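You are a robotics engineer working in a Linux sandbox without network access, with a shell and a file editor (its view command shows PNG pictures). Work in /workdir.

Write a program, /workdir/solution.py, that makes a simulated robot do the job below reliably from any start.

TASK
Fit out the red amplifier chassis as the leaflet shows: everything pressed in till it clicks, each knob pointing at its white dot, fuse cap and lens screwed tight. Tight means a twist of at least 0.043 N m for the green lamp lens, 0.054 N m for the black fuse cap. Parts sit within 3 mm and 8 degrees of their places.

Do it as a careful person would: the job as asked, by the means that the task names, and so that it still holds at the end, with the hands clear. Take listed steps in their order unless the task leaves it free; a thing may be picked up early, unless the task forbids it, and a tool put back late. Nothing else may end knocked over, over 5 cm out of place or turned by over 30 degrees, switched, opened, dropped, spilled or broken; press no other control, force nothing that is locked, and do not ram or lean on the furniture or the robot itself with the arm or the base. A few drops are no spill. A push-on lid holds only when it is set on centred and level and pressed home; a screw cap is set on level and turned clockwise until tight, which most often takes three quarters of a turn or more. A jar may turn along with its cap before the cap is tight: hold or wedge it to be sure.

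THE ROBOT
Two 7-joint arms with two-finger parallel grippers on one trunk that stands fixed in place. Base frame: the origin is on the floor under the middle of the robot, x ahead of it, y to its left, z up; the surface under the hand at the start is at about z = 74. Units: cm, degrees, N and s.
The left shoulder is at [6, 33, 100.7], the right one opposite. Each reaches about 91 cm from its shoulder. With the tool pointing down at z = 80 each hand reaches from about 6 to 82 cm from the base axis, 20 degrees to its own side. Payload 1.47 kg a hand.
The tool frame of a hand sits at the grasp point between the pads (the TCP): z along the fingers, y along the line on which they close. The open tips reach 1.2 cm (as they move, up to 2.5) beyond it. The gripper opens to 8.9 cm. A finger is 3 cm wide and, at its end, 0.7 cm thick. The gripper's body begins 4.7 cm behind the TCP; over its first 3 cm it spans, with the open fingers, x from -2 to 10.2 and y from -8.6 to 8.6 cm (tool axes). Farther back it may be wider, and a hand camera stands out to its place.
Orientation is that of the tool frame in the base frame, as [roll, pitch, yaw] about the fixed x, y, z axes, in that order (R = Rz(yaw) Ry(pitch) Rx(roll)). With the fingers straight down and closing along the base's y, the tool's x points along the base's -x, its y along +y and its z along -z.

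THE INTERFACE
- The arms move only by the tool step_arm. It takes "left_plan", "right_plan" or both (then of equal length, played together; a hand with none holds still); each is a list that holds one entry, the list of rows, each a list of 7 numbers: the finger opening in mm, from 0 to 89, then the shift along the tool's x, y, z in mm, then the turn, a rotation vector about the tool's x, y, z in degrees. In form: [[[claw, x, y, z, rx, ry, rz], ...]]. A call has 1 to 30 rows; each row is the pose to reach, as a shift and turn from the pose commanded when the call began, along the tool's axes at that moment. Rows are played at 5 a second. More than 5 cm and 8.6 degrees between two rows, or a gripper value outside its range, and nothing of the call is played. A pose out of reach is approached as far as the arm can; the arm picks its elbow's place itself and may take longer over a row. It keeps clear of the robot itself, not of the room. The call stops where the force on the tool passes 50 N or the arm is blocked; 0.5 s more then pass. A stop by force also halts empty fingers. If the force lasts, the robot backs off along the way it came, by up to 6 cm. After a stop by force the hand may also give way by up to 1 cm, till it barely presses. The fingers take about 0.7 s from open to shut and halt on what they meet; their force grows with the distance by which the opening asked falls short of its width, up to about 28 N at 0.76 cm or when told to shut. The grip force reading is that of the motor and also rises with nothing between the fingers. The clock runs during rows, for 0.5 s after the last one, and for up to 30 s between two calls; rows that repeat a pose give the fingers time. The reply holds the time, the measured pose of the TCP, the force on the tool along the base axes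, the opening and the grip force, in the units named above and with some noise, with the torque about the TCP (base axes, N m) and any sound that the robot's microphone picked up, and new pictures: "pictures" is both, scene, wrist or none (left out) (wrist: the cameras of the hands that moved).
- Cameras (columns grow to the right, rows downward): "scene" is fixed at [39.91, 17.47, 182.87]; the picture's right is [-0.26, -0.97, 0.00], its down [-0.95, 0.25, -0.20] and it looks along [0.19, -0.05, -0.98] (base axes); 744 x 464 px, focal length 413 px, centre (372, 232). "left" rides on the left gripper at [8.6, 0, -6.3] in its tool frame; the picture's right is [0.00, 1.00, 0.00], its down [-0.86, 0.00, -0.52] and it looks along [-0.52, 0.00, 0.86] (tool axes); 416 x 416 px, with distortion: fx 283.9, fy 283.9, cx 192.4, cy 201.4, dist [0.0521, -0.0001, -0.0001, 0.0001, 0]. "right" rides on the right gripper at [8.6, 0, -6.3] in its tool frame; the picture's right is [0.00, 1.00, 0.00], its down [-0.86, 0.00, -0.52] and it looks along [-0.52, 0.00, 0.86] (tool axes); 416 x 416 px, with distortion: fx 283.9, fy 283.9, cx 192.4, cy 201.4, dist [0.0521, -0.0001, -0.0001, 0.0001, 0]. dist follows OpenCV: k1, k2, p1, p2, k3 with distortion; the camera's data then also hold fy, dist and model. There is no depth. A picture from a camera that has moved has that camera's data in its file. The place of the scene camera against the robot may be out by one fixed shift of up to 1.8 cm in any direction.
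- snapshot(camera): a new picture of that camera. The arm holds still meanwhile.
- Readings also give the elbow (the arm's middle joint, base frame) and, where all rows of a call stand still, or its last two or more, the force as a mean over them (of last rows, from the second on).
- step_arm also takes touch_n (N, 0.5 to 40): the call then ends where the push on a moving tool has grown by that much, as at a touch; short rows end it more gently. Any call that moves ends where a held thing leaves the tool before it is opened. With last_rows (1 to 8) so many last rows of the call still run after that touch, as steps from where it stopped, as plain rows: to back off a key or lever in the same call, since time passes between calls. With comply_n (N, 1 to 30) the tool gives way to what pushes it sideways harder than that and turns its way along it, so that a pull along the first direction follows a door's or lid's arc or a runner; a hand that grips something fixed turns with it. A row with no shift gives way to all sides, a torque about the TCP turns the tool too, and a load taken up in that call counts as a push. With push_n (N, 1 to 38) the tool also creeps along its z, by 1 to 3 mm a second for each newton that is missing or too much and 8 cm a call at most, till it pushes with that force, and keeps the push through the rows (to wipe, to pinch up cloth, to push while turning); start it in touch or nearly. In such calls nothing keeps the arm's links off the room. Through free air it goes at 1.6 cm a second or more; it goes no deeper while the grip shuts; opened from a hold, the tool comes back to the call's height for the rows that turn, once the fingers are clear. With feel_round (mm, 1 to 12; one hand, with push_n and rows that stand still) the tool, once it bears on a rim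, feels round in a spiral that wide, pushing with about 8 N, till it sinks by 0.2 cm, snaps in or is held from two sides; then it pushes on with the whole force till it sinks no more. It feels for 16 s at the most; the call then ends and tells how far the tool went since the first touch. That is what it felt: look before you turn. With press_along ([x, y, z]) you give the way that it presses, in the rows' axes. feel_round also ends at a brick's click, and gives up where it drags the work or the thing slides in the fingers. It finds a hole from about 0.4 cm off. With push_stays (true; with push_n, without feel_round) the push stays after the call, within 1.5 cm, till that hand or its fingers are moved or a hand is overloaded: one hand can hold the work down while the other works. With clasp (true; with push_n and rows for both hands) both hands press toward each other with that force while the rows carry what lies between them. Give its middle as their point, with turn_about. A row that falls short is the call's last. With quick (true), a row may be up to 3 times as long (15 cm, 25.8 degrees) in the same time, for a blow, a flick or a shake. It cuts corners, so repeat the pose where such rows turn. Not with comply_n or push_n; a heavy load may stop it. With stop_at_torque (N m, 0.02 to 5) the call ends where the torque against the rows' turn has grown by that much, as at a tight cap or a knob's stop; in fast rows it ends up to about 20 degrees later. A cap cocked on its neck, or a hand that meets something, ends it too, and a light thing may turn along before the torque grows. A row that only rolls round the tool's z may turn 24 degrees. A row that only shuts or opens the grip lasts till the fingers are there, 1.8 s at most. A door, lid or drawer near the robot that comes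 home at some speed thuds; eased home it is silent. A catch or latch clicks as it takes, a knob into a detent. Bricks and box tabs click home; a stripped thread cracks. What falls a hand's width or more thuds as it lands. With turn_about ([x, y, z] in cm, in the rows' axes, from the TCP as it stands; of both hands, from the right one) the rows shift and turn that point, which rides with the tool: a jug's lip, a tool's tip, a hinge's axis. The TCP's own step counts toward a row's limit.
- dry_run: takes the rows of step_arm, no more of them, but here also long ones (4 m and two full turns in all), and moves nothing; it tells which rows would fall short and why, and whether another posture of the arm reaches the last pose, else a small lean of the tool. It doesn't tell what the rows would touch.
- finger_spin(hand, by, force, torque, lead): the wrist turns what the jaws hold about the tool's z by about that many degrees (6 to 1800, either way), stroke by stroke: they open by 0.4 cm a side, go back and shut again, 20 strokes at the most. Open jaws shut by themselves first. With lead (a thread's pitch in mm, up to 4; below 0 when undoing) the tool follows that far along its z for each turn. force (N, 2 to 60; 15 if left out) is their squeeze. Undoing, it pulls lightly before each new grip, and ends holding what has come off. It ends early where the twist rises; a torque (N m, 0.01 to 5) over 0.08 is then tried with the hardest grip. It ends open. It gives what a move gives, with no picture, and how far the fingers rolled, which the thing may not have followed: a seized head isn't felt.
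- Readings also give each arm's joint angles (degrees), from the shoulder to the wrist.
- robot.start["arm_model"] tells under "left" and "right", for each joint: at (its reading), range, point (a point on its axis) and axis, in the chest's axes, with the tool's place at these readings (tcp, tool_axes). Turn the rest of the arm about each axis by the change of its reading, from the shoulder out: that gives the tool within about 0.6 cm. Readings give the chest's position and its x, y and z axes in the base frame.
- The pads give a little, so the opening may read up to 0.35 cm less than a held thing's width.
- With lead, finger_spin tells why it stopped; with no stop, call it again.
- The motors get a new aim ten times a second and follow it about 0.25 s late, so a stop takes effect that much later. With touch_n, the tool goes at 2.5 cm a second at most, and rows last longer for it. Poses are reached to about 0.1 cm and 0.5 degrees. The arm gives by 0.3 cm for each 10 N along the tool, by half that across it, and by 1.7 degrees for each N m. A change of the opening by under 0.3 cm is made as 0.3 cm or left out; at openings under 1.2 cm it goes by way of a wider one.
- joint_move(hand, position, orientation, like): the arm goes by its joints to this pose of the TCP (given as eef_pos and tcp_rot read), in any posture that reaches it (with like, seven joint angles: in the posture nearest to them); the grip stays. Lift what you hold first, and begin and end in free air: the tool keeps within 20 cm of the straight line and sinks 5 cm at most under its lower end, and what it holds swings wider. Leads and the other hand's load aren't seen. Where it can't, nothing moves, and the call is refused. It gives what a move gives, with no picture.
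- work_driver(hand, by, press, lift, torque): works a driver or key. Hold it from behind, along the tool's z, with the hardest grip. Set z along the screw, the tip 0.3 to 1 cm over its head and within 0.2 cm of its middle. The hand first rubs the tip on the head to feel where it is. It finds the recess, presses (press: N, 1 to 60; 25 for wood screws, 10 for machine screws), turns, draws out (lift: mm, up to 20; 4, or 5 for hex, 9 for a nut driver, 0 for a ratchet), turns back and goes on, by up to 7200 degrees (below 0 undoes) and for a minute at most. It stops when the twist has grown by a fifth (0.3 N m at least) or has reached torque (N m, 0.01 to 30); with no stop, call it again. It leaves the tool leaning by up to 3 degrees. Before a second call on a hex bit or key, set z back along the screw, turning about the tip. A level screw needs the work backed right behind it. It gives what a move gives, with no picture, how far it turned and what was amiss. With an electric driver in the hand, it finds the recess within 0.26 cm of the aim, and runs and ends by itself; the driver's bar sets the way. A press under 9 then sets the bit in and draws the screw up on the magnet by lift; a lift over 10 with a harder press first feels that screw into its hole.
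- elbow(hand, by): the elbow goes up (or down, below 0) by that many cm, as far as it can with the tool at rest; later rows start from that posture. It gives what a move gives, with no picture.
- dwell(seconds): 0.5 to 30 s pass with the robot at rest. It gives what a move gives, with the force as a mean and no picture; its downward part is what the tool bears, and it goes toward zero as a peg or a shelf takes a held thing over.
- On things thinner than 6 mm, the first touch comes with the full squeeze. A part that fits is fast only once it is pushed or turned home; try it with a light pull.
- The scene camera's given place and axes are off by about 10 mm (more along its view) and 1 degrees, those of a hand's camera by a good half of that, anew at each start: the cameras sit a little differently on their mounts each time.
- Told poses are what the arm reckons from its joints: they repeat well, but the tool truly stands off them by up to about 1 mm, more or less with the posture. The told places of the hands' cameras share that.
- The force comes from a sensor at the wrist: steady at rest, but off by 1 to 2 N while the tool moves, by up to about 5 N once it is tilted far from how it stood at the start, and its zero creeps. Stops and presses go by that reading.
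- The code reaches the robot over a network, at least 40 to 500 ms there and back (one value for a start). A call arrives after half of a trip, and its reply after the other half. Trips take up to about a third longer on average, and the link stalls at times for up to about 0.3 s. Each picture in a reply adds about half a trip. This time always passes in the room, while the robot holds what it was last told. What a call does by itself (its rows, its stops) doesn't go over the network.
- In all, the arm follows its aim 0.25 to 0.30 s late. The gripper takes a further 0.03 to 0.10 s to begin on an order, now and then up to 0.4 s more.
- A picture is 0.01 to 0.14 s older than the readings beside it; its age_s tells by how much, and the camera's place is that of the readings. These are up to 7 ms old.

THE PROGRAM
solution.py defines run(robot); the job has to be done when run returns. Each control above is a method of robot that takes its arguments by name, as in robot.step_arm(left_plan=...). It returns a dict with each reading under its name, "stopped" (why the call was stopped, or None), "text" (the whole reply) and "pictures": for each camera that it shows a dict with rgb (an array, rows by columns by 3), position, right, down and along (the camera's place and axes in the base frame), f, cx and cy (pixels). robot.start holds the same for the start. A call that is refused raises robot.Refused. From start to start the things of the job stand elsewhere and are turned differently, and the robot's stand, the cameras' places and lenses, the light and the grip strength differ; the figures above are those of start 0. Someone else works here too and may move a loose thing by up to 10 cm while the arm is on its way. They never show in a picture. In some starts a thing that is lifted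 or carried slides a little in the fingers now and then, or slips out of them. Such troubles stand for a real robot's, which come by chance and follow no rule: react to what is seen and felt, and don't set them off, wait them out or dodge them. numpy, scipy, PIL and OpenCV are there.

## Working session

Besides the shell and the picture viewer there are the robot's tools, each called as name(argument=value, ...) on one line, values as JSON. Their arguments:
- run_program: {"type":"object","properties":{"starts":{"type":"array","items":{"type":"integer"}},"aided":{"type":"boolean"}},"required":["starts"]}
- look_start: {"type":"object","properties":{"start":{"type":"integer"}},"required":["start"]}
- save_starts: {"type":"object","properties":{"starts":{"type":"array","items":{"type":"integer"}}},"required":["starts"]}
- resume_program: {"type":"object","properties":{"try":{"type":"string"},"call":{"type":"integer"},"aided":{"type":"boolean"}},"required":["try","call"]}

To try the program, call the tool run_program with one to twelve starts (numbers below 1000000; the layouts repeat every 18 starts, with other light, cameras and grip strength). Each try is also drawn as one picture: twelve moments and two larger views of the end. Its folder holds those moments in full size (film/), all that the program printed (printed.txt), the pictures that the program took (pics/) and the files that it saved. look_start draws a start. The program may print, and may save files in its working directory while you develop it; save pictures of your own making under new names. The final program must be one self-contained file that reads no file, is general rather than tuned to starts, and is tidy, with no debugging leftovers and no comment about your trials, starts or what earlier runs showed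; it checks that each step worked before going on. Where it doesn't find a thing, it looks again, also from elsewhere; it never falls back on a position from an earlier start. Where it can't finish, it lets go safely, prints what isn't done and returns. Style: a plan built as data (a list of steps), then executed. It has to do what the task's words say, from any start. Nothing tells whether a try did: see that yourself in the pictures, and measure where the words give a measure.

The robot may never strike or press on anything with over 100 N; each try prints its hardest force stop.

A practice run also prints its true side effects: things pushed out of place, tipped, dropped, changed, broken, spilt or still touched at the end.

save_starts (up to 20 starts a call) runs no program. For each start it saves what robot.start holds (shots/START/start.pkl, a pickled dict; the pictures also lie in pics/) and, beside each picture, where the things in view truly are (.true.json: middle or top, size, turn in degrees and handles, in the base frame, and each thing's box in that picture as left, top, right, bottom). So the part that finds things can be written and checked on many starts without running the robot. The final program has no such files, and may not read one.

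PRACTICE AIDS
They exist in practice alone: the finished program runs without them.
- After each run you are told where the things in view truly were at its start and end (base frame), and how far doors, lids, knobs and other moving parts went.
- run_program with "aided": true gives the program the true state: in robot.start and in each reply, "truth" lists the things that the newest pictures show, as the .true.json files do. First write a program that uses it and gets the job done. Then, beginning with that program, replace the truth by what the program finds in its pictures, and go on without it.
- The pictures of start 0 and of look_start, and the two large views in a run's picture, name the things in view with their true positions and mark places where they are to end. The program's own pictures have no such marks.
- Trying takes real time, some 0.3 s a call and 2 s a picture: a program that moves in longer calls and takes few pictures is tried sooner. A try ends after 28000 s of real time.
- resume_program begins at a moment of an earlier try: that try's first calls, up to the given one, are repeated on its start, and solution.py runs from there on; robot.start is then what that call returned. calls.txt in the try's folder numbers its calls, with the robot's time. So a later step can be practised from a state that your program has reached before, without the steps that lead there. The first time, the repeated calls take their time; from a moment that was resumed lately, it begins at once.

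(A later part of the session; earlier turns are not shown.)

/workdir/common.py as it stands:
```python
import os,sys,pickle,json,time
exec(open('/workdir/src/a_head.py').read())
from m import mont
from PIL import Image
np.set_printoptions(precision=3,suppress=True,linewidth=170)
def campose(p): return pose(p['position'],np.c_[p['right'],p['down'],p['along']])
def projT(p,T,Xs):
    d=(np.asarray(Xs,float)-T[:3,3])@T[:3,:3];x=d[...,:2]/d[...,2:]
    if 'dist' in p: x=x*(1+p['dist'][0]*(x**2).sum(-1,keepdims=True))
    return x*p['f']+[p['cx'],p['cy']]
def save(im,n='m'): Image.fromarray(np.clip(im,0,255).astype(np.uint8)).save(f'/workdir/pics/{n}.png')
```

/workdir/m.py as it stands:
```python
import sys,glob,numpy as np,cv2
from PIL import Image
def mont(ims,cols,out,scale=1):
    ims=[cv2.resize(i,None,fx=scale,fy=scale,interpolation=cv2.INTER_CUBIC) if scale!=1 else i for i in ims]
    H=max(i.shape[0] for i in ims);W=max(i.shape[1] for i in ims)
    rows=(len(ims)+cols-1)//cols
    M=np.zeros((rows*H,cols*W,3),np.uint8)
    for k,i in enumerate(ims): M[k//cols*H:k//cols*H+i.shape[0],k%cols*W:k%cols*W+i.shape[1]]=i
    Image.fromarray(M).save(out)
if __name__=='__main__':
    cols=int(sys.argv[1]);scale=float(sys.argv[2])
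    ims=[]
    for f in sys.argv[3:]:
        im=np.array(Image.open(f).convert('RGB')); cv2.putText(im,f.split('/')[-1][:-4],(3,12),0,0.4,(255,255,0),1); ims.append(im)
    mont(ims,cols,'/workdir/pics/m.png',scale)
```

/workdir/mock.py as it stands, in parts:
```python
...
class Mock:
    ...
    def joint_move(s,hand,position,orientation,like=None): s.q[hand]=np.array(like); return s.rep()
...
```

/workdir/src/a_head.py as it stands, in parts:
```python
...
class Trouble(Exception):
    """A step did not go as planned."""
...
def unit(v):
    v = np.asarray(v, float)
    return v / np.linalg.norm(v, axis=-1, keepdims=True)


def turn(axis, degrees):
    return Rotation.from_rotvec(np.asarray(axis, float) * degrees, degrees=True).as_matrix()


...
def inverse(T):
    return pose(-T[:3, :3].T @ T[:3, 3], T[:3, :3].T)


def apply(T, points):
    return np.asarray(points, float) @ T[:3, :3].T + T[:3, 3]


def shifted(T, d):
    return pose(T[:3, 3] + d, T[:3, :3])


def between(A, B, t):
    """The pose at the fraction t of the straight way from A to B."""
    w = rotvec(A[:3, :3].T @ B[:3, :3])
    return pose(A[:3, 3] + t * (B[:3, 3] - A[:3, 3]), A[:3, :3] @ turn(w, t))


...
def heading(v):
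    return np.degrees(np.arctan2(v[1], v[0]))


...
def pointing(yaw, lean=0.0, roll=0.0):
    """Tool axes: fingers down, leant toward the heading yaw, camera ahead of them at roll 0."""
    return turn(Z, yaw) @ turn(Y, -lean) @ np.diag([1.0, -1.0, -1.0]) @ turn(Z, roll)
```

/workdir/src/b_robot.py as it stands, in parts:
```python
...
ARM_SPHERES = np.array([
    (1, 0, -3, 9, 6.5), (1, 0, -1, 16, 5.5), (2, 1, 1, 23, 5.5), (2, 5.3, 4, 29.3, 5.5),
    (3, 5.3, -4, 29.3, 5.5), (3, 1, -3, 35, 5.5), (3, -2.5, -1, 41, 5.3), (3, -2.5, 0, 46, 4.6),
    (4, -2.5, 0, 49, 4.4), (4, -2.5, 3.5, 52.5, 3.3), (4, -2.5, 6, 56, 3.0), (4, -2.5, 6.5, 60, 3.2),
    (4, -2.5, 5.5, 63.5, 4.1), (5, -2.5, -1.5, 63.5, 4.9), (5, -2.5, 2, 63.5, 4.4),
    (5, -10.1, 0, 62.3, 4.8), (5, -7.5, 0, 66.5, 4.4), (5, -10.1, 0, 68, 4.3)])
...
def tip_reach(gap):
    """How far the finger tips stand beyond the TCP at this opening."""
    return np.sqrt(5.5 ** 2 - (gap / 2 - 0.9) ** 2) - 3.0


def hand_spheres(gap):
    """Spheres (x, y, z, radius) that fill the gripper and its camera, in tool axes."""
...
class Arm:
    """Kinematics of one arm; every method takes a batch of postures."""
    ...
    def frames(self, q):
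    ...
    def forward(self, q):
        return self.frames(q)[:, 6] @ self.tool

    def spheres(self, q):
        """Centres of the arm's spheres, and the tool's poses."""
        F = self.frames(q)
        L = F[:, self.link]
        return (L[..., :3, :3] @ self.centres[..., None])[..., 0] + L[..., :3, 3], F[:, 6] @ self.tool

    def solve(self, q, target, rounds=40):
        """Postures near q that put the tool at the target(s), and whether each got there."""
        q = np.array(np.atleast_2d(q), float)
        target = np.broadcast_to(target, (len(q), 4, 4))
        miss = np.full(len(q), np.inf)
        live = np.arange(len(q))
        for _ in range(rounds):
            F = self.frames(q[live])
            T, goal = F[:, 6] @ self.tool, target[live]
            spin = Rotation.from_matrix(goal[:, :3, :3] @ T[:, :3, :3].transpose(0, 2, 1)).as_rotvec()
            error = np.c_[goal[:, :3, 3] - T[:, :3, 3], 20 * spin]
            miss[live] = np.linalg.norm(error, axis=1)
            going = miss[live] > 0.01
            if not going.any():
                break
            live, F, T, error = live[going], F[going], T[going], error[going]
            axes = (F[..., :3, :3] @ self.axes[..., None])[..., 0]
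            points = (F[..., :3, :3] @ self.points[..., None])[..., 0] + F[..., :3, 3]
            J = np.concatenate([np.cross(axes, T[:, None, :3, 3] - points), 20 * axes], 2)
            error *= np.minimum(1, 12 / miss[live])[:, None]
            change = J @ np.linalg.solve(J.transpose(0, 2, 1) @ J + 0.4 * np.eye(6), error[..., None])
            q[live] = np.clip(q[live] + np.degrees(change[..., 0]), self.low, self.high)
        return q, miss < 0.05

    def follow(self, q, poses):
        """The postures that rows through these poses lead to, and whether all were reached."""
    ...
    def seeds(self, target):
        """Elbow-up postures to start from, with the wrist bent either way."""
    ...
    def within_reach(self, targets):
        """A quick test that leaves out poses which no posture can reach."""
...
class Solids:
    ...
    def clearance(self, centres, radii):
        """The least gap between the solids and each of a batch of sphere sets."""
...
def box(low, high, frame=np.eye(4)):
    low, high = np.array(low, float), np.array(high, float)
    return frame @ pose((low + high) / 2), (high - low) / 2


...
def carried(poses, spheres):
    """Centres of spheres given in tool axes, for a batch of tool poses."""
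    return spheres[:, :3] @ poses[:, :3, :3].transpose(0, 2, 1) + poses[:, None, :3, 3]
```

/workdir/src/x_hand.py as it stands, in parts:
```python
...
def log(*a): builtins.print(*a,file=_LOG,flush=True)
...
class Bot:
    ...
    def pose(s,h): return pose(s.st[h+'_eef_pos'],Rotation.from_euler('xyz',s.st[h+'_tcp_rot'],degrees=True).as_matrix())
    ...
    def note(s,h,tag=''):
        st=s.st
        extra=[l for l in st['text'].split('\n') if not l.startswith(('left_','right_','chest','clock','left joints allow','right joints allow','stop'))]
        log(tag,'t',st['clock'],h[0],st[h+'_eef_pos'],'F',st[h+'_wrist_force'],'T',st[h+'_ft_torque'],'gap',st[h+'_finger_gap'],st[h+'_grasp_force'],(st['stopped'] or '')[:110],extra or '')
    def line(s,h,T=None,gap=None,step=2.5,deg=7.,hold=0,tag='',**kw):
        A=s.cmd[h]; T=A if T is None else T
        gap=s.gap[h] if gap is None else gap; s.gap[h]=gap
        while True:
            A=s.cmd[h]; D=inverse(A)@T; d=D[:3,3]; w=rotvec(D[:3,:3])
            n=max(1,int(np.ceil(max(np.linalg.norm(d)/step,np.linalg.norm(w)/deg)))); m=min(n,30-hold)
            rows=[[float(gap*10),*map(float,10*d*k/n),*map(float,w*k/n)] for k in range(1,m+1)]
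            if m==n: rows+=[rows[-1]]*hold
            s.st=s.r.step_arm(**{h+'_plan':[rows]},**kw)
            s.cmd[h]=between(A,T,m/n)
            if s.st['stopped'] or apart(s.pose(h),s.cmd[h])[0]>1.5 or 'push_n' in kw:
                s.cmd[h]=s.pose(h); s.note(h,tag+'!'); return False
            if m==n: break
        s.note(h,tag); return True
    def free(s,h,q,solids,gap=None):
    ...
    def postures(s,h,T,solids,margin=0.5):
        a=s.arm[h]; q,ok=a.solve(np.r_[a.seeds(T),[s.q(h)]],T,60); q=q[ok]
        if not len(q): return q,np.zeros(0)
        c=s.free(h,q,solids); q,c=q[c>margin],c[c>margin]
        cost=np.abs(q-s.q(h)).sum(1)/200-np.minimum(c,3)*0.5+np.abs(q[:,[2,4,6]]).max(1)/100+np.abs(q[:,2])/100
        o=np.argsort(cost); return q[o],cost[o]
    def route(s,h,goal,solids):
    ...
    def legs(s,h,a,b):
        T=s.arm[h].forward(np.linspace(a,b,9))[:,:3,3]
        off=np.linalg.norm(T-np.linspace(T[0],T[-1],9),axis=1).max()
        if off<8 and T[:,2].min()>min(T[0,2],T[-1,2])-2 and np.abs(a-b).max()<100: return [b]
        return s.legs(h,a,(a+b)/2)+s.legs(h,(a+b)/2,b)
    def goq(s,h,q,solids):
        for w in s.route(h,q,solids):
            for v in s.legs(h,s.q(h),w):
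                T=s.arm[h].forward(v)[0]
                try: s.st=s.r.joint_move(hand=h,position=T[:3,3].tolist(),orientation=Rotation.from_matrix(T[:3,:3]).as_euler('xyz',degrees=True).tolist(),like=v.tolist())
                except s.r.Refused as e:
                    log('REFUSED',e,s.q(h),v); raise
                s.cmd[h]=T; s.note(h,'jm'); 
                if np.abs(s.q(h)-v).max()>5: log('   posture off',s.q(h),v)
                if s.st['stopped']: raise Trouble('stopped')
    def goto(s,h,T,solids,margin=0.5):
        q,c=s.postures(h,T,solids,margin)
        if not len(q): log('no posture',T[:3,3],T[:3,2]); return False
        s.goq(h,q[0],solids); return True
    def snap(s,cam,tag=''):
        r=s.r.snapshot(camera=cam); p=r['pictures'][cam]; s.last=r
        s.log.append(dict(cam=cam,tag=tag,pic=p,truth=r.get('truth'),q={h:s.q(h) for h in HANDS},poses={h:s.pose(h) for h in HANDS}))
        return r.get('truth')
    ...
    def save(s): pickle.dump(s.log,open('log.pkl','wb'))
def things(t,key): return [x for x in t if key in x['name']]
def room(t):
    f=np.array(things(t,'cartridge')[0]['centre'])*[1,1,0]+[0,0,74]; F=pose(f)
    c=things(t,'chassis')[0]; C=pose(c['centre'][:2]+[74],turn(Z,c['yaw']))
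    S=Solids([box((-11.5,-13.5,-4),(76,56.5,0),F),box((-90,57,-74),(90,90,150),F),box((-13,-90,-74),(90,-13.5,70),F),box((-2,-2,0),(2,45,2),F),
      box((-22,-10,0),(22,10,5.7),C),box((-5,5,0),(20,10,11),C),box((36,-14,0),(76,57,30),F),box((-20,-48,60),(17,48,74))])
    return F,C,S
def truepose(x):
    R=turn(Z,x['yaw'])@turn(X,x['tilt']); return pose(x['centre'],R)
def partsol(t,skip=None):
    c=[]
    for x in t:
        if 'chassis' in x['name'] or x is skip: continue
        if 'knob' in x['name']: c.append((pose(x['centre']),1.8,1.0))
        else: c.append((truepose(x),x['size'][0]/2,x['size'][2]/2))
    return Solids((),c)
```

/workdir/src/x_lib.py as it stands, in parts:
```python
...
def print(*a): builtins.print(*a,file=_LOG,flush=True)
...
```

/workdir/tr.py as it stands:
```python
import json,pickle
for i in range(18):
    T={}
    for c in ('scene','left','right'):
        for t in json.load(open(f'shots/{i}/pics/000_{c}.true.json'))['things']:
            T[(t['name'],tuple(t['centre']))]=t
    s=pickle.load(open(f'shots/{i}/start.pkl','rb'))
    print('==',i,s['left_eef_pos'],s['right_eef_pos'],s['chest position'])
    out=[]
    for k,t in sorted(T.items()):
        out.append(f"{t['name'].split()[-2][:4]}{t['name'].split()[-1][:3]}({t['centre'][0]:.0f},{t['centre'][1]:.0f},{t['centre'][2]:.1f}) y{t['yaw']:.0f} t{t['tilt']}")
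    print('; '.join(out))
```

View /workdir/pics/m.png

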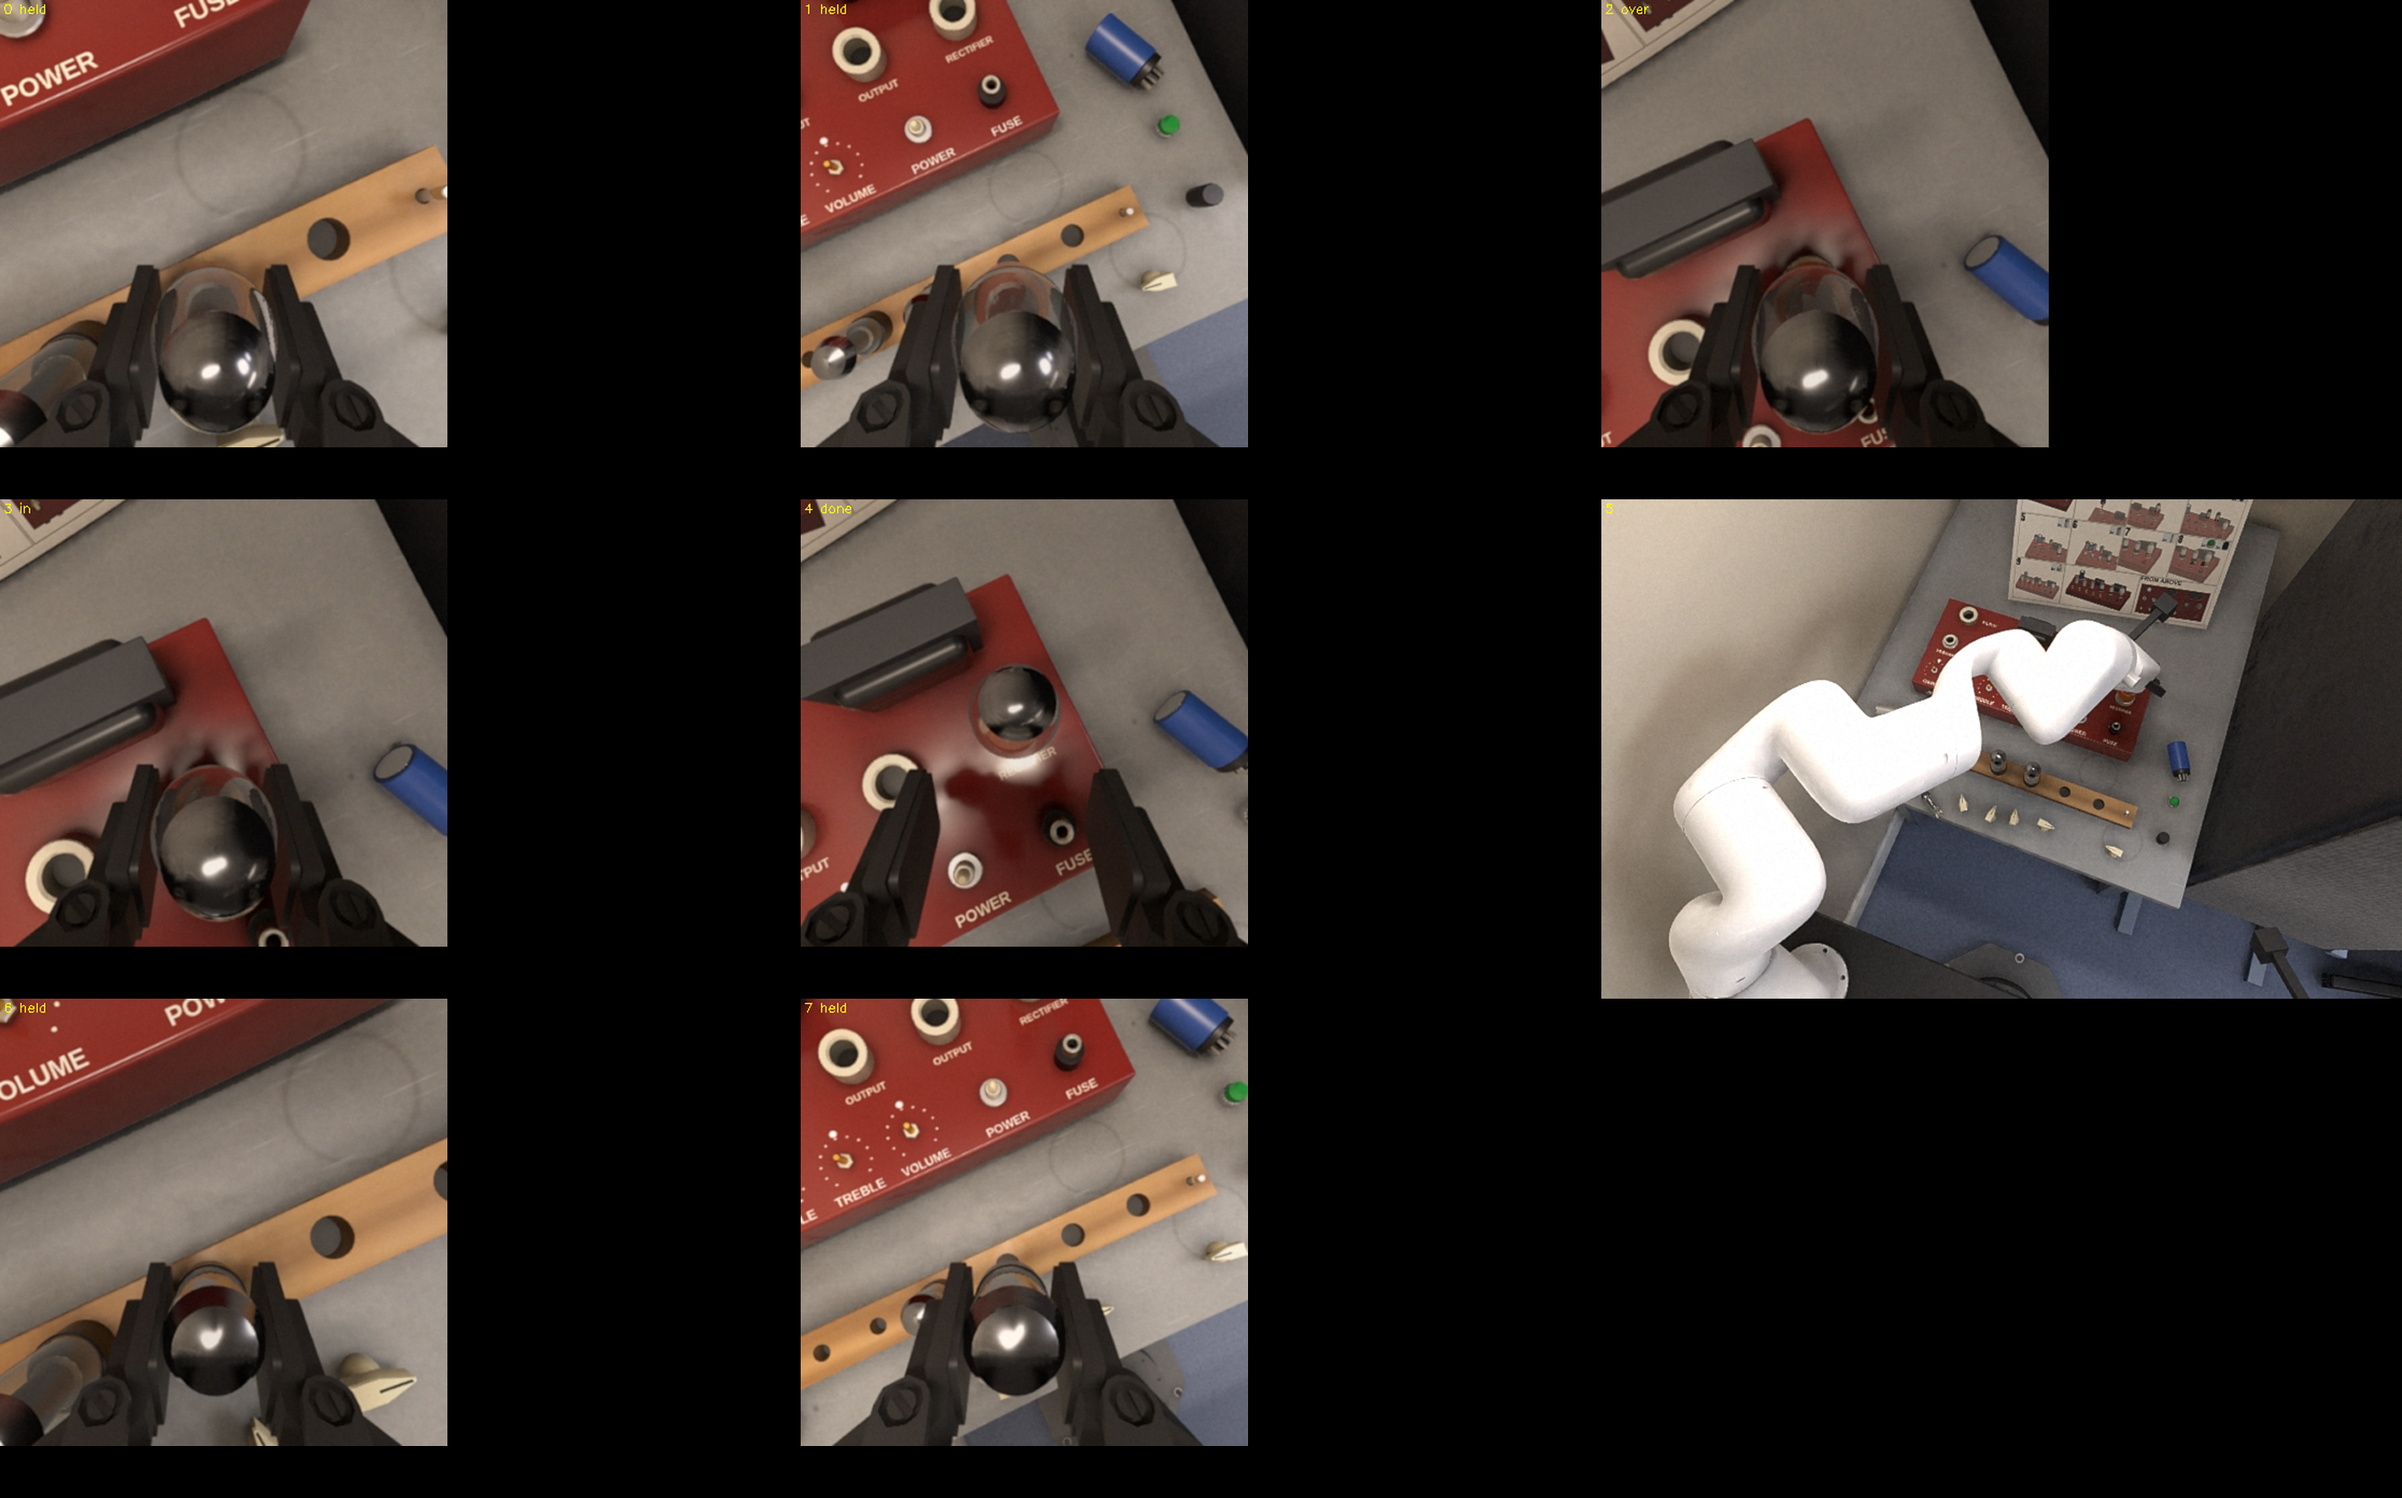

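View /workdir/start0/pics/000_scene.png

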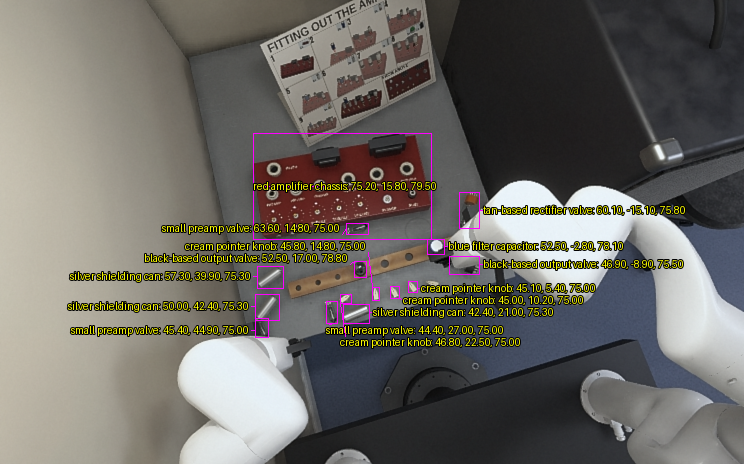

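```bash
cd /workdir; cat runs/012_start14/calls.txt | tail -12; cat > t1.py <<'E'
from common import *
exec(open('src/b_robot.py').read())
st=pickle.load(open('shots/14/start.pkl','rb')); a=Arm(st,'left')
print(st['arm_model']['left']['range'])
q=np.array([23.6,0.7,-6.7,148.7,-47.7,-6.2,40.9]); T=a.forward(q)[0]
P=[(50.45, 11.33, 83.79),(51.97, 10.61, 81.28),(51.96, 10.59, 84.35),(51.97,10.6,89),(51.97, 10.66, 94.28)]
way=[];p0=T[:3,3]
for p in P:
    way+=[pose(x,T[:3,:3]) for x in np.linspace(p0,p,6)[1:]];p0=p
w,f=a.follow(q,way); print(w[0][4::5],f)
L=pickle.load(open('runs/012_start14/log.pkl','rb'))
for l in L: print(l['tag'],l['q']['left'],l['poses']['left'][:3,3])
print(L[-1]['q']['right'])
E
python t1.py; python - <<'E'
import pickle
print(pickle.load(open('/workdir/shots/14/start.pkl','rb'))['text'])
E
```

```text
37 61.4 s snapshot
38 63.4 s step_arm
39 63.8 s snapshot
40 65.8 s step_arm
41 68.0 s joint_move
42 69.6 s step_arm
43 71.7 s step_arm
44 74.1 s step_arm
45 74.5 s snapshot
46 76.4 s step_arm
47 78.3 s step_arm
48 78.8 s snapshot
[[-175.0, 175.0], [-116.0, 118.0], [-175.0, 175.0], [-3.0, 181.0], [-175.0, 175.0], [-95.0, 178.0], [-175.0, 175.0]]
[[  14.087   12.132    2.035  130.279 -121.986   -5.459  114.5  ]
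 [   7.476   18.446   10.368  125.835 -128.97    -2.047  120.792]
 [  26.953   13.746  -12.044  128.623 -111.271   -8.374  105.066]
 [  70.752   17.071  -58.434  122.13  -122.969  -21.957  124.046]
 [  84.196   18.17   -73.141  115.254 -133.954  -30.616  137.845]] [False]
held [  23.7   20.2    0.3  124.7 -101.7   -0.5  100.9] [52.08  3.98 81.75]
held [  7.   -0.9  24.2 136.4 -18.7  10.2  23.7] [51.99  4.   94.74]
over [ 18.2  38.9  10.   89.5 -18.7  17.7  15.1] [72.32 -0.57 89.4 ]
in [ 19.2  40.9   8.3  90.1 -19.7  13.4  16.4] [72.58 -0.73 87.68]
done [ 17.3  31.3  10.   99.9 -18.6  14.6  15.8] [69.14  0.99 90.7 ]
 [ 15.   25.5  13.9  95.1 -14.5  25.6  11.9] [69.24  0.85 98.67]
held [ 66.3  26.6 -53.9 138.2 -63.1 -25.7  65.6] [51.96 10.62 81.28]
held [  85.8   20.3  -76.3  115.7 -129.6  -32.3  134.2] [51.97 10.66 94.28]
[ 19.9 -53.7   1.5 139.1   1.4  94.5  -9.1]
clock: 0.0
left_eef_pos: [45.05, 30.23, 108.44]
left_tcp_rot: [179.6, -0.1, 179.7]
left_wrist_force: [0.0, 0.0, 0.0]
left_ft_torque: [0.0, 0.0, 0.0]
left_finger_gap: 8.88
left_grasp_force: 0.1
left_joint angles: [-62.9, -31.1, 50.7, 113.7, 23.2, 87.5, 162.0]
left_elbow: [4.0, 20.2, 127.5]
right_eef_pos: [51.77, -9.52, 104.13]
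right_tcp_rot: [-180.0, 0.0, 179.9]
right_wrist_force: [0.0, 0.0, 0.0]
right_ft_torque: [0.0, 0.0, 0.0]
right_finger_gap: 8.88
right_grasp_force: 0.1
right_joint angles: [6.2, 7.4, 22.6, 96.4, -2.9, 76.7, -150.7]
right_elbow: [14.31, -30.09, 129.1]
chest position: [-0.0, 0.01, 100.69]
chest axes: [[1.0, -0.0002, 0.0], [0.0002, 1.0, 0.0], [0.0, 0.0, 1.0]]
```

```bash
cd /workdir; python tr.py | grep -A1 -E "^== (0|14|3|5) " | cut -c1-900; cat runs/012_start14/printed.txt | head -5; ls runs/012_start14
```

```text
== 0 [38.65, 36.81, 106.98] [46.2, -2.19, 110.32] [-0.01, 0.0, 100.71]
outpval(47,-9,75.5) y138 t92; outpval(52,17,78.8) y-90 t0; filtcap(52,-3,78.1) y-90 t0; poinkno(45,10,75.0) y-77 t0; poinkno(45,5,75.0) y-72 t0; poinkno(46,15,75.0) y-97 t0; poinkno(47,22,75.0) y-161 t0; amplcha(75,16,79.5) y-95 t0; shiecan(42,21,75.3) y-83 t90; shiecan(50,42,75.3) y128 t90; shiecan(57,40,75.3) y111 t90; preaval(44,27,75.0) y-178 t90; preaval(45,45,75.0) y-167 t90; preaval(64,15,75.0) y-90 t90; rectval(60,-15,75.8) y-113 t87; cartfus(52,-8,75.6) y-90 t0
--
== 3 [38.96, 38.31, 105.39] [45.97, -5.13, 111.26] [-0.0, 0.01, 100.7]
outpval(57,-8,75.5) y-122 t92; outpval(58,22,78.8) y-90 t0; filtcap(58,2,78.1) y-90 t0; poinkno(51,10,75.0) y123 t0; poinkno(52,15,75.0) y-89 t0; poinkno(52,21,75.0) y-102 t0; poinkno(53,25,75.0) y94 t0; amplcha(79,22,79.5) y-110 t0; shiecan(46,35,75.3) y20 t90; shiecan(48,42,75.3) y164 t90; shiecan(53,32,75.3) y-93 t90; preaval(46,30,75.0) y-70 t90; preaval(49,48,75.0) y-45 t90; preaval(54,42,75.0) y-5 t90; rectval(58,9,79.7) y-90 t0; cartfus(58,-3,75.6) y-90 t0
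--
== 5 [45.86, 39.15, 110.44] [45.21, -9.82, 102.03] [-0.01, 0.01, 100.71]
outpval(52,17,78.8) y-90 t0; outpval(52,39,75.5) y77 t92; filtcap(52,-3,78.1) y-90 t0; poinkno(44,16,75.0) y-131 t0; poinkno(45,12,75.0) y-67 t0; poinkno(45,6,75.0) y-74 t0; poinkno(49,23,75.0) y-20 t0; amplcha(73,16,79.5) y-92 t0; shiecan(44,45,75.3) y105 t90; shiecan(46,32,77.1) y-90 t0; shiecan(62,44,75.3) y-141 t90; preaval(43,24,75.0) y129 t90; preaval(45,37,75.0) y-161 t90; preaval(47,28,75.0) y155 t90; rectval(62,-13,75.8) y0 t87; cartfus(52,-8,75.6) y-90 t0
--
== 14 [45.05, 30.23, 108.44] [51.77, -9.52, 104.13] [-0.0, 0.01, 100.69]
outpval(52,10,78.8) y-90 t0; outpval(52,17,78.8) y-90 t0; filtcap(66,-15,75.7) y-155 t90; poinkno(44,15,75.0) y-98 t0; poinkno(44,21,75.0) y-59 t0; poinkno(45,11,75.0) y-83 t0; poinkno(45,5,75.0) y175 t0; amplcha(72,17,79.5) y-89 t0; shiecan(42,39,75.3) y146 t90; shiecan(49,36,75.3) y-111 t90; shiecan(56,41,75.3) y-81 t90; preaval(41,33,75.0) y-149 t89; preaval(41,45,75.0) y116 t90; preaval(42,26,75.0) y58 t90; rectval(52,4,79.7) y-90 t0; cartfus(52,-8,75.6) y-90 t0
Traceback (most recent call last):
calls.txt
film
film.png
log.pkl
log.txt
pics
printed.txt
solution.py
```

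```bash
cd /workdir; python - <<'E'
s=open('src/b_robot.py').read()
s=s.replace('''    def solve(self, q, target, rounds=40):''','''    def jacobian(self, F):
        axes = (F[..., :3, :3] @ self.axes[..., None])[..., 0]
        points = (F[..., :3, :3] @ self.points[..., None])[..., 0] + F[..., :3, 3]
        tip = (F[:, 6] @ self.tool)[:, None, :3, 3]
        return np.concatenate([np.cross(axes, tip - points), 20 * axes], 2)

    def agility(self, q):
        """How far the postures are from a singular one."""
        return np.linalg.svd(self.jacobian(self.frames(q)), compute_uv=False)[:, -1]

    def solve(self, q, target, rounds=40):''')
s=s.replace('''            live, F, T, error = live[going], F[going], T[going], error[going]
            axes = (F[..., :3, :3] @ self.axes[..., None])[..., 0]
            points = (F[..., :3, :3] @ self.points[..., None])[..., 0] + F[..., :3, 3]
            J = np.concatenate([np.cross(axes, T[:, None, :3, 3] - points), 20 * axes], 2)
''','''            live, J, error = live[going], self.jacobian(F[going]), error[going]
''')
open('src/b_robot.py','w').write(s)
E
cat > t1.py <<'E'
from common import *
exec(open('src/b_robot.py').read())
st=pickle.load(open('shots/14/start.pkl','rb')); a=Arm(st,'left')
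L=pickle.load(open('runs/012_start14/log.pkl','rb'))
for l in L: print(l['tag'],l['q']['left'],a.agility(l['q']['left']))
for d in (40,50,60,70,78,83):
  out=[]
  for lean in (0,15,30,45,60):
    T=pose((6+d,33,82),pointing(0,lean,0)); q,ok=a.solve(a.seeds(T),T,60); q=q[ok]
    if len(q): g=a.agility(q); i=g.argmax(); out.append(f"{lean}: {g.max():.1f} {q[i].round()}")
  print(d,' | '.join(out))
E
python t1.py
```

```text
held [  23.7   20.2    0.3  124.7 -101.7   -0.5  100.9] [1.577]
held [  7.   -0.9  24.2 136.4 -18.7  10.2  23.7] [2.829]
over [ 18.2  38.9  10.   89.5 -18.7  17.7  15.1] [6.506]
in [ 19.2  40.9   8.3  90.1 -19.7  13.4  16.4] [6.11]
done [ 17.3  31.3  10.   99.9 -18.6  14.6  15.8] [5.676]
 [ 15.   25.5  13.9  95.1 -14.5  25.6  11.9] [6.737]
held [ 66.3  26.6 -53.9 138.2 -63.1 -25.7  65.6] [2.674]
held [  85.8   20.3  -76.3  115.7 -129.6  -32.3  134.2] [5.507]
40 0: 8.5 [ -19.   28.   25.  108.  165.  -47. -166.] | 15: 7.6 [ 81. -40. -87. 149. -72.  39.  50.] | 30: 4.6 [-75. -33.  89. 154. 103.  23. -76.] | 45: 6.2 [ -74.  -28.   87.  156.  149.   22. -123.] | 60: 6.5 [ 12.  34. -12. 169.  -1. -82.   7.]
50 0: 9.0 [ 11.  18. -11. 121.   5.  42.  -4.] | 15: 6.9 [  12.   31.  -19.   99. -163.  -37.  165.] | 30: 3.6 [-51.  39.  71. 129.  88. -38. -96.] | 45: 6.2 [ 49.  33. -59. 149. -35. -43.  44.] | 60: 8.0 [-65.  83.  74. 149.  18. -78. -81.]
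60 0: 7.8 [ 4. 34. -5. 94.  4. 51. -2.] | 15: 8.1 [-49.  43.  56. 108. -55.  41.  35.] | 30: 5.0 [  10.   38.  -18.   90. -151.  -26.  155.] | 45: 4.6 [  7.  29. -10. 132. -10. -26.  11.] | 60: 7.9 [-39.  51.  48. 132.  16. -56. -42.]
70 0: 4.0 [ 25.  74. -68.  49.  64.  84. -20.] | 15: 7.3 [-40.  66.  65.  78. -68.  60.  31.] | 30: 6.7 [-43.  57.  54.  93. -77.  34.  45.] | 45: 4.3 [  3.  41.  -8. 108. -23. -14.  24.] | 60: 6.7 [-34.  62.  51. 108.  26. -45. -59.]
78 15: 2.2 [ 0. 69. -0. 38.  0. 58. -0.] | 30: 6.9 [ 5. 55. -7. 72. 10. 24. -6.] | 45: 5.1 [-36.  68.  51.  76. -97.  25.  56.] | 60: 5.5 [  6.  58. -12.  89. -11. -27.  19.]
83 30: 3.0 [ 2. 71. -5. 41.  6. 38. -2.] | 45: 5.6 [ -6.  64.   8.  64. -23.   8.  16.] | 60: 4.2 [  3.  67. -12.  69. -24. -18.  32.]
```

```bash
cd /workdir; python - <<'E'
s=open('src/x_hand.py').read()
s=s.replace("cost=np.abs(q-s.q(h)).sum(1)/200","cost=4*np.maximum(0,1-a.agility(q)/5)+np.abs(q-s.q(h)).sum(1)/200")
old=s[s.index("    def goq("):s.index("    def goto(")]
new='''    def jm(s,h,v,depth=0):
        T=s.arm[h].forward(v)[0]
        try: s.st=s.r.joint_move(hand=h,position=T[:3,3].tolist(),orientation=Rotation.from_matrix(T[:3,:3]).as_euler('xyz',degrees=True).tolist(),like=v.tolist())
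        except s.r.Refused as e:
            log('REFUSED',depth,e,s.q(h),v)
            if depth>=3: s.line(h,T,tag='cart'); return
            s.jm(h,(s.q(h)+v)/2,depth+1); s.jm(h,v,depth+1); return
        s.cmd[h]=T
        if np.abs(s.q(h)-v).max()>8: log('   posture off',s.q(h),v)
        if s.st['stopped']: s.note(h,'jm'); raise Trouble('stopped')
    def goq(s,h,q,solids):
        for w in s.route(h,q,solids):
            for v in s.legs(h,s.q(h),w): s.jm(h,v)
    def choose(s,h,seqs,solids,gap=None,margin=0.1,load=None):
        "first feasible of candidate pose sequences"
        hs=hand_spheres(gap or s.gap[h]); a=s.arm[h]; best=None
        for i,seq in enumerate(seqs):
            way=np.array([between(A,B,t) for A,B in zip(seq,seq[1:]) for t in (0.25,0.5,0.75,1)])
            if not a.within_reach(way).all() or solids.clearance(carried(way,hs),hs[:,3]).min()<margin: continue
            q,c=s.postures(h,seq[0],solids,margin)
            if not len(q): continue
            w,f=a.follow(q,way)
            for k in np.flatnonzero(f):
                if a.agility(w[k]).min()>2.5 and solids.clearance(a.spheres(w[k])[0],ARM_SPHERES[:,4]).min()>1: return i,q[k]
        raise Trouble('no candidate')
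'''
s=s.replace(old,new)
s=s.replace("box((-11.5,-13.5,-4),(76,56.5,0),F)","box((-11.5,-13.5,-4),(76,56.5,-0.05),F)").replace("box((-2,-2,0),(2,45,2),F)","box((-1.9,-2,0),(1.9,45,1.6),F)")
s=s.replace("(pose(x['centre']),1.8,1.0)","(pose(x['centre']),1.5,1.0)")
open('src/x_hand.py','w').write(s)
E
cat > src/x_exp.py <<'E'
SEAT=dict(cap=(-16.5,6.9,7.1),rect=(17.5,.6,7.1),o2=(9.5,.6,7.1),o1=(2,.6,7.1),p3=(-5.6,.6,6.7),p2=(-11.8,.6,6.7),p1=(-18,.6,6.7),fuse=(17.5,-6.3,7.1),lamp=(11,-6.3,6.55),**{f'k{i+1}':(-18.5+5.6*i,-6.3,7.15) for i in range(5)})
def foot(x):
    T=truepose(x); return T@pose((0,0,-x['size'][2]/2))
def grasp(s,lean,k,gap,roll=0):
    "tool in part frame: fingers lean toward +x"
    R=pointing(0,lean,roll); return pose(np.array([0,0,s])+R[:,2]*(k-tip_reach(gap)),R)
def frames_of(x,head=0):
    P=foot(x); z=P[:3,2]
    if abs(z[2])>0.9: return [pose(P[:3,3],turn(Z,head+a)) for a in (0,-20,20,-40,40,-60,60,-90,90,120,-120,180)]
    xx=unit(-Z+z*z[2]); return [pose(P[:3,3],np.c_[xx,np.cross(z,xx),z])]
def pick(b,h,x,Gs,w,S,open_=1.2,head=None):
    head=heading(np.array(x['centre'])-b.arm[h].shoulder) if head is None else head
    c=[(G,P@G) for G in Gs for P in frames_of(x,head)]
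    b.line(h,gap=w+open_,hold=2,tag='-')
    i,q=b.choose(h,[[shifted(T,-T[:3,2]*5+Z*2),shifted(T,-T[:3,2]*3),T,shifted(T,Z*8)] for G,T in c],S,margin=0.05); G,T=c[i]
    log('== pick',x['name'],x['centre'],x['yaw'],x['tilt'],'cand',i,'z',T[:3,2])
    b.goq(h,q,S); b.line(h,shifted(T,-T[:3,2]*3),tag='-')
    b.line(h,T,step=0.5,touch_n=6,tag='down')
    b.line(h,gap=max(w-1,0),hold=4,tag='grip')
    b.line(h,shifted(b.cmd[h],Z*3),step=1,tag='-'); b.line(h,shifted(b.cmd[h],Z*6),tag='lift'); b.snap(h,'held')
    return G
def over(b,h,p,G,S,up=1,heads=(0,-20,20,-40,40,-60,60,-90,90),head=None,high=8):
    head=heading(p-b.arm[h].shoulder) if head is None else head
    c=[pose(p,turn(Z,head+a))@G for a in heads]
    i,q=b.choose(h,[[shifted(T,Z*high),shifted(T,Z*up),shifted(T,-Z*1)] for T in c],S); T=c[i]
    b.load[h]=np.array([[*apply(inverse(G),(0,0,z)),2] for z in (1,4)]); b.goq(h,q,S); b.load[h]=np.zeros((0,4))
    b.line(h,shifted(T,Z*up),tag='-'); log('mouth',T[:3,3],'z',T[:3,2]); return T
def down(b,h): return (b.cmd[h][:3,:3].T@-Z).tolist()
def press(b,h,n,feel=None,hold=3,tag='press'):
    kw=dict(feel_round=feel) if feel else {}
    try: b.line(h,hold=hold,push_n=n,press_along=down(b,h),tag=tag,**kw); log('    ',b.st['stopped'])
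    except b.r.Refused as e: log('refused',e)
def steps(b,h,d,n,tag,lim=32):
    for i in range(n):
        b.line(h,shifted(b.cmd[h],d),hold=2,tag=tag)
        if abs(b.st[h+'_wrist_force'][2])>lim or b.st['stopped'] or 'click' in b.st['text']: break
def release(b,h,w):
    b.line(h,gap=w+1.4,hold=3,tag='open'); b.line(h,shifted(b.cmd[h],-b.cmd[h][:3,2]*6),tag='-'); b.line(h,shifted(b.cmd[h],Z*5),tag='-')
def show(b,h,key,p):
    for x in things(b.snap(h,'done'),key):
        if np.linalg.norm(np.array(x['centre'][:2])-p[:2])<3: log('  TRUTH',x['name'],x['centre'],x['yaw'],x['tilt'],'seat',p); return x
E
sed -i "s/        s.note(h,tag); return True/        if tag!='-': s.note(h,tag)\n        return True/" src/x_hand.py
cat > src/e5.py <<'E'
def run(robot):
  b=Bot(robot); t=robot.start['truth']; F,C,S0=room(t); h='left'
  try:
    b.goto('right',pose((25,-25,108),pointing(30,0,0)),S0)
    for key,idx,seat,s,w,lean,off,feel in (('rectifier',0,'rect',6.5,3.9,20,0.0,None),('output',1,'o2',6,3.0,15,0.25,4),('output',0,'o1',6,3.0,50,0.35,5),
        ('preamp',0,'p3',3.2,2.0,45,0,4),('preamp',1,'p2',3.2,2.0,45,0,4),('preamp',2,'p1',3.2,2.0,45,0,4),('capac',0,'cap',4.5,3.5,45,0,4)):
      try:
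        x=things(t,key)[idx]; S=S0+partsol(t,x)
        k=1.5 if x['tilt']<45 else (w/2-0.2-1.5*np.cos(np.radians(lean)))/np.sin(np.radians(lean))
        G=pick(b,h,x,[grasp(s,lean,k,w,r) for r in (0,180)],w,S); t=[y for y in t if y is not x]
        p=apply(C,SEAT[seat]); T=over(b,h,p+[0,off,0],G,S0+partsol(t)); b.snap(h,'over')
        b.line(h,shifted(T,-Z*1.5),step=0.2,touch_n=3,tag='touch')
        press(b,h,30,feel); press(b,h,30,None,10)
        release(b,h,w); y=show(b,h,key,p)
        if y: t=t+[y]
      except Trouble as e: log('TROUBLE',key,e)
  finally: b.save()
E
cat > mk.sh <<'E'
cat src/a_head.py src/b_robot.py src/x_hand.py src/x_exp.py src/$1.py > solution.py
E
sh mk.sh e5; python mock.py 14; grep -E "==|TROU" /tmp/mock/log.txt
```

```text
== pick tan-based rectifier valve [52.5, 3.8, 79.7] -90.0 0 cand 0 z [ 0.29 -0.18 -0.94]
== pick black-based output valve [52.5, 10.4, 78.8] -90.0 0 cand 0 z [ 0.23 -0.11 -0.97]
== pick black-based output valve [52.5, 17.0, 78.8] -90.0 0 cand 0 z [ 0.72 -0.25 -0.64]
== pick small preamp valve [41.7, 26.2, 75.0] 58.0 90 cand 1 z [-0.6   0.37 -0.71]
TROUBLE preamp no candidateTraceback (most recent call last):
  File "/workdir/mock.py", line 33, in <module>
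    m=Mock(G,int(sys.argv[1])); G['run'](m); print('mock ok',m.n)
                                ~~~~~~~~^^^
  File "/workdir/solution.py", line 456, in run
    x=things(t,key)[idx]; S=S0+partsol(t,x)
      ~~~~~~~~~~~~~^^^^^
IndexError: list index out of range
```

```bash
cd /workdir; sed -i "s/x=things(t,key)\[idx\]/x=things(robot.start['truth'],key)[idx]/" src/e5.py; sh mk.sh e5; python mock.py 14; grep -E "==|TROU" /tmp/mock/log.txt
```

```text
mock ok 82
== pick tan-based rectifier valve [52.5, 3.8, 79.7] -90.0 0 cand 0 z [ 0.29 -0.18 -0.94]
== pick black-based output valve [52.5, 10.4, 78.8] -90.0 0 cand 0 z [ 0.23 -0.11 -0.97]
== pick black-based output valve [52.5, 17.0, 78.8] -90.0 0 cand 0 z [ 0.72 -0.25 -0.64]
== pick small preamp valve [41.7, 26.2, 75.0] 58.0 90 cand 1 z [-0.6   0.37 -0.71]
TROUBLE preamp no candidate
TROUBLE preamp no candidate
TROUBLE capac no candidate
```

run_program(starts=[14], aided=true)

```text
start 14: the program ran to its end; ended at 179 s after 83 calls; force stops 0; side effects: none; picture: runs/013_start14/film.png
truly, at the start (base frame, cm): red amplifier chassis middle [71.9, 16.7, 79.5], turned -89.0 degrees; white cartridge fuse middle [52.5, -8.0, 75.6], turned -90.0 degrees; small preamp valve middle [41.7, 26.2, 75.0], turned 58.0 degrees; silver shielding can middle [55.8, 40.6, 75.3], turned -81.0 degrees; small preamp valve middle [40.8, 33.2, 75.0], turned -149.0 degrees; silver shielding can middle [48.7, 36.0, 75.3], turned -111.0 degrees; small preamp valve middle [41.4, 44.6, 75.0], turned 116.0 degrees; silver shielding can middle [42.1, 38.9, 75.3], turned 146.0 degrees; black-based output valve middle [52.5, 17.0, 78.8], turned -90.0 degrees; black-based output valve middle [52.5, 10.4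, 78.8], turned -90.0 degrees; tan-based rectifier valve middle [52.5, 3.8, 79.7], turned -90.0 degrees; blue filter capacitor middle [65.6, -14.6, 75.7], turned -155.0 degrees; cream pointer knob middle [43.8, 20.7, 75.0], turned -59.0 degrees; cream pointer knob middle [43.8, 15.0, 75.0], turned -98.0 degrees; cream pointer knob middle [44.7, 10.9, 75.0], turned -83.0 degrees; cream pointer knob middle [45.4, 4.9, 75.0], turned 175.0 degrees
truly, at the end (base frame, cm): red amplifier chassis middle [71.9, 16.7, 79.5], turned -89.0 degrees; small preamp valve middle [40.4, 26.9, 75.0], turned 149.0 degrees; silver shielding can middle [55.8, 40.6, 75.3], turned -81.0 degrees; small preamp valve middle [40.8, 33.2, 75.0], turned -149.0 degrees; black-based output valve middle [72.6, 14.7, 84.3], turned -87.0 degrees; black-based output valve middle [72.9, 7.1, 84.4], turned -86.0 degrees; tan-based rectifier valve middle [73.3, -1.0, 85.4], turned -85.0 degrees; blue filter capacitor middle [65.6, -14.6, 75.7], turned -155.0 degrees; cream pointer knob middle [43.8, 20.7, 75.0], turned -59.0 degrees; cream pointer knob middle [43.8, 15.0, 75.0], turned -98.0 degrees; cream pointer knob middle [44.7, 10.9, 75.0], turned -83.0 degrees; cream pointer knob middle [45.4, 4.9, 75.0], turned 175.0 degrees; cream pointer knob middle [45.4, -7.9, 75.0], turned -7.0 degrees; green lamp lens middle [58.2, -15.8, 74.8], turned 53.0 degrees; black fuse cap middle [50.7, -15.6, 75.2], turned -23.0 degrees; amplifier leaflet middle [102.1, 10.0, 87.3], turned -79.0 degrees
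```

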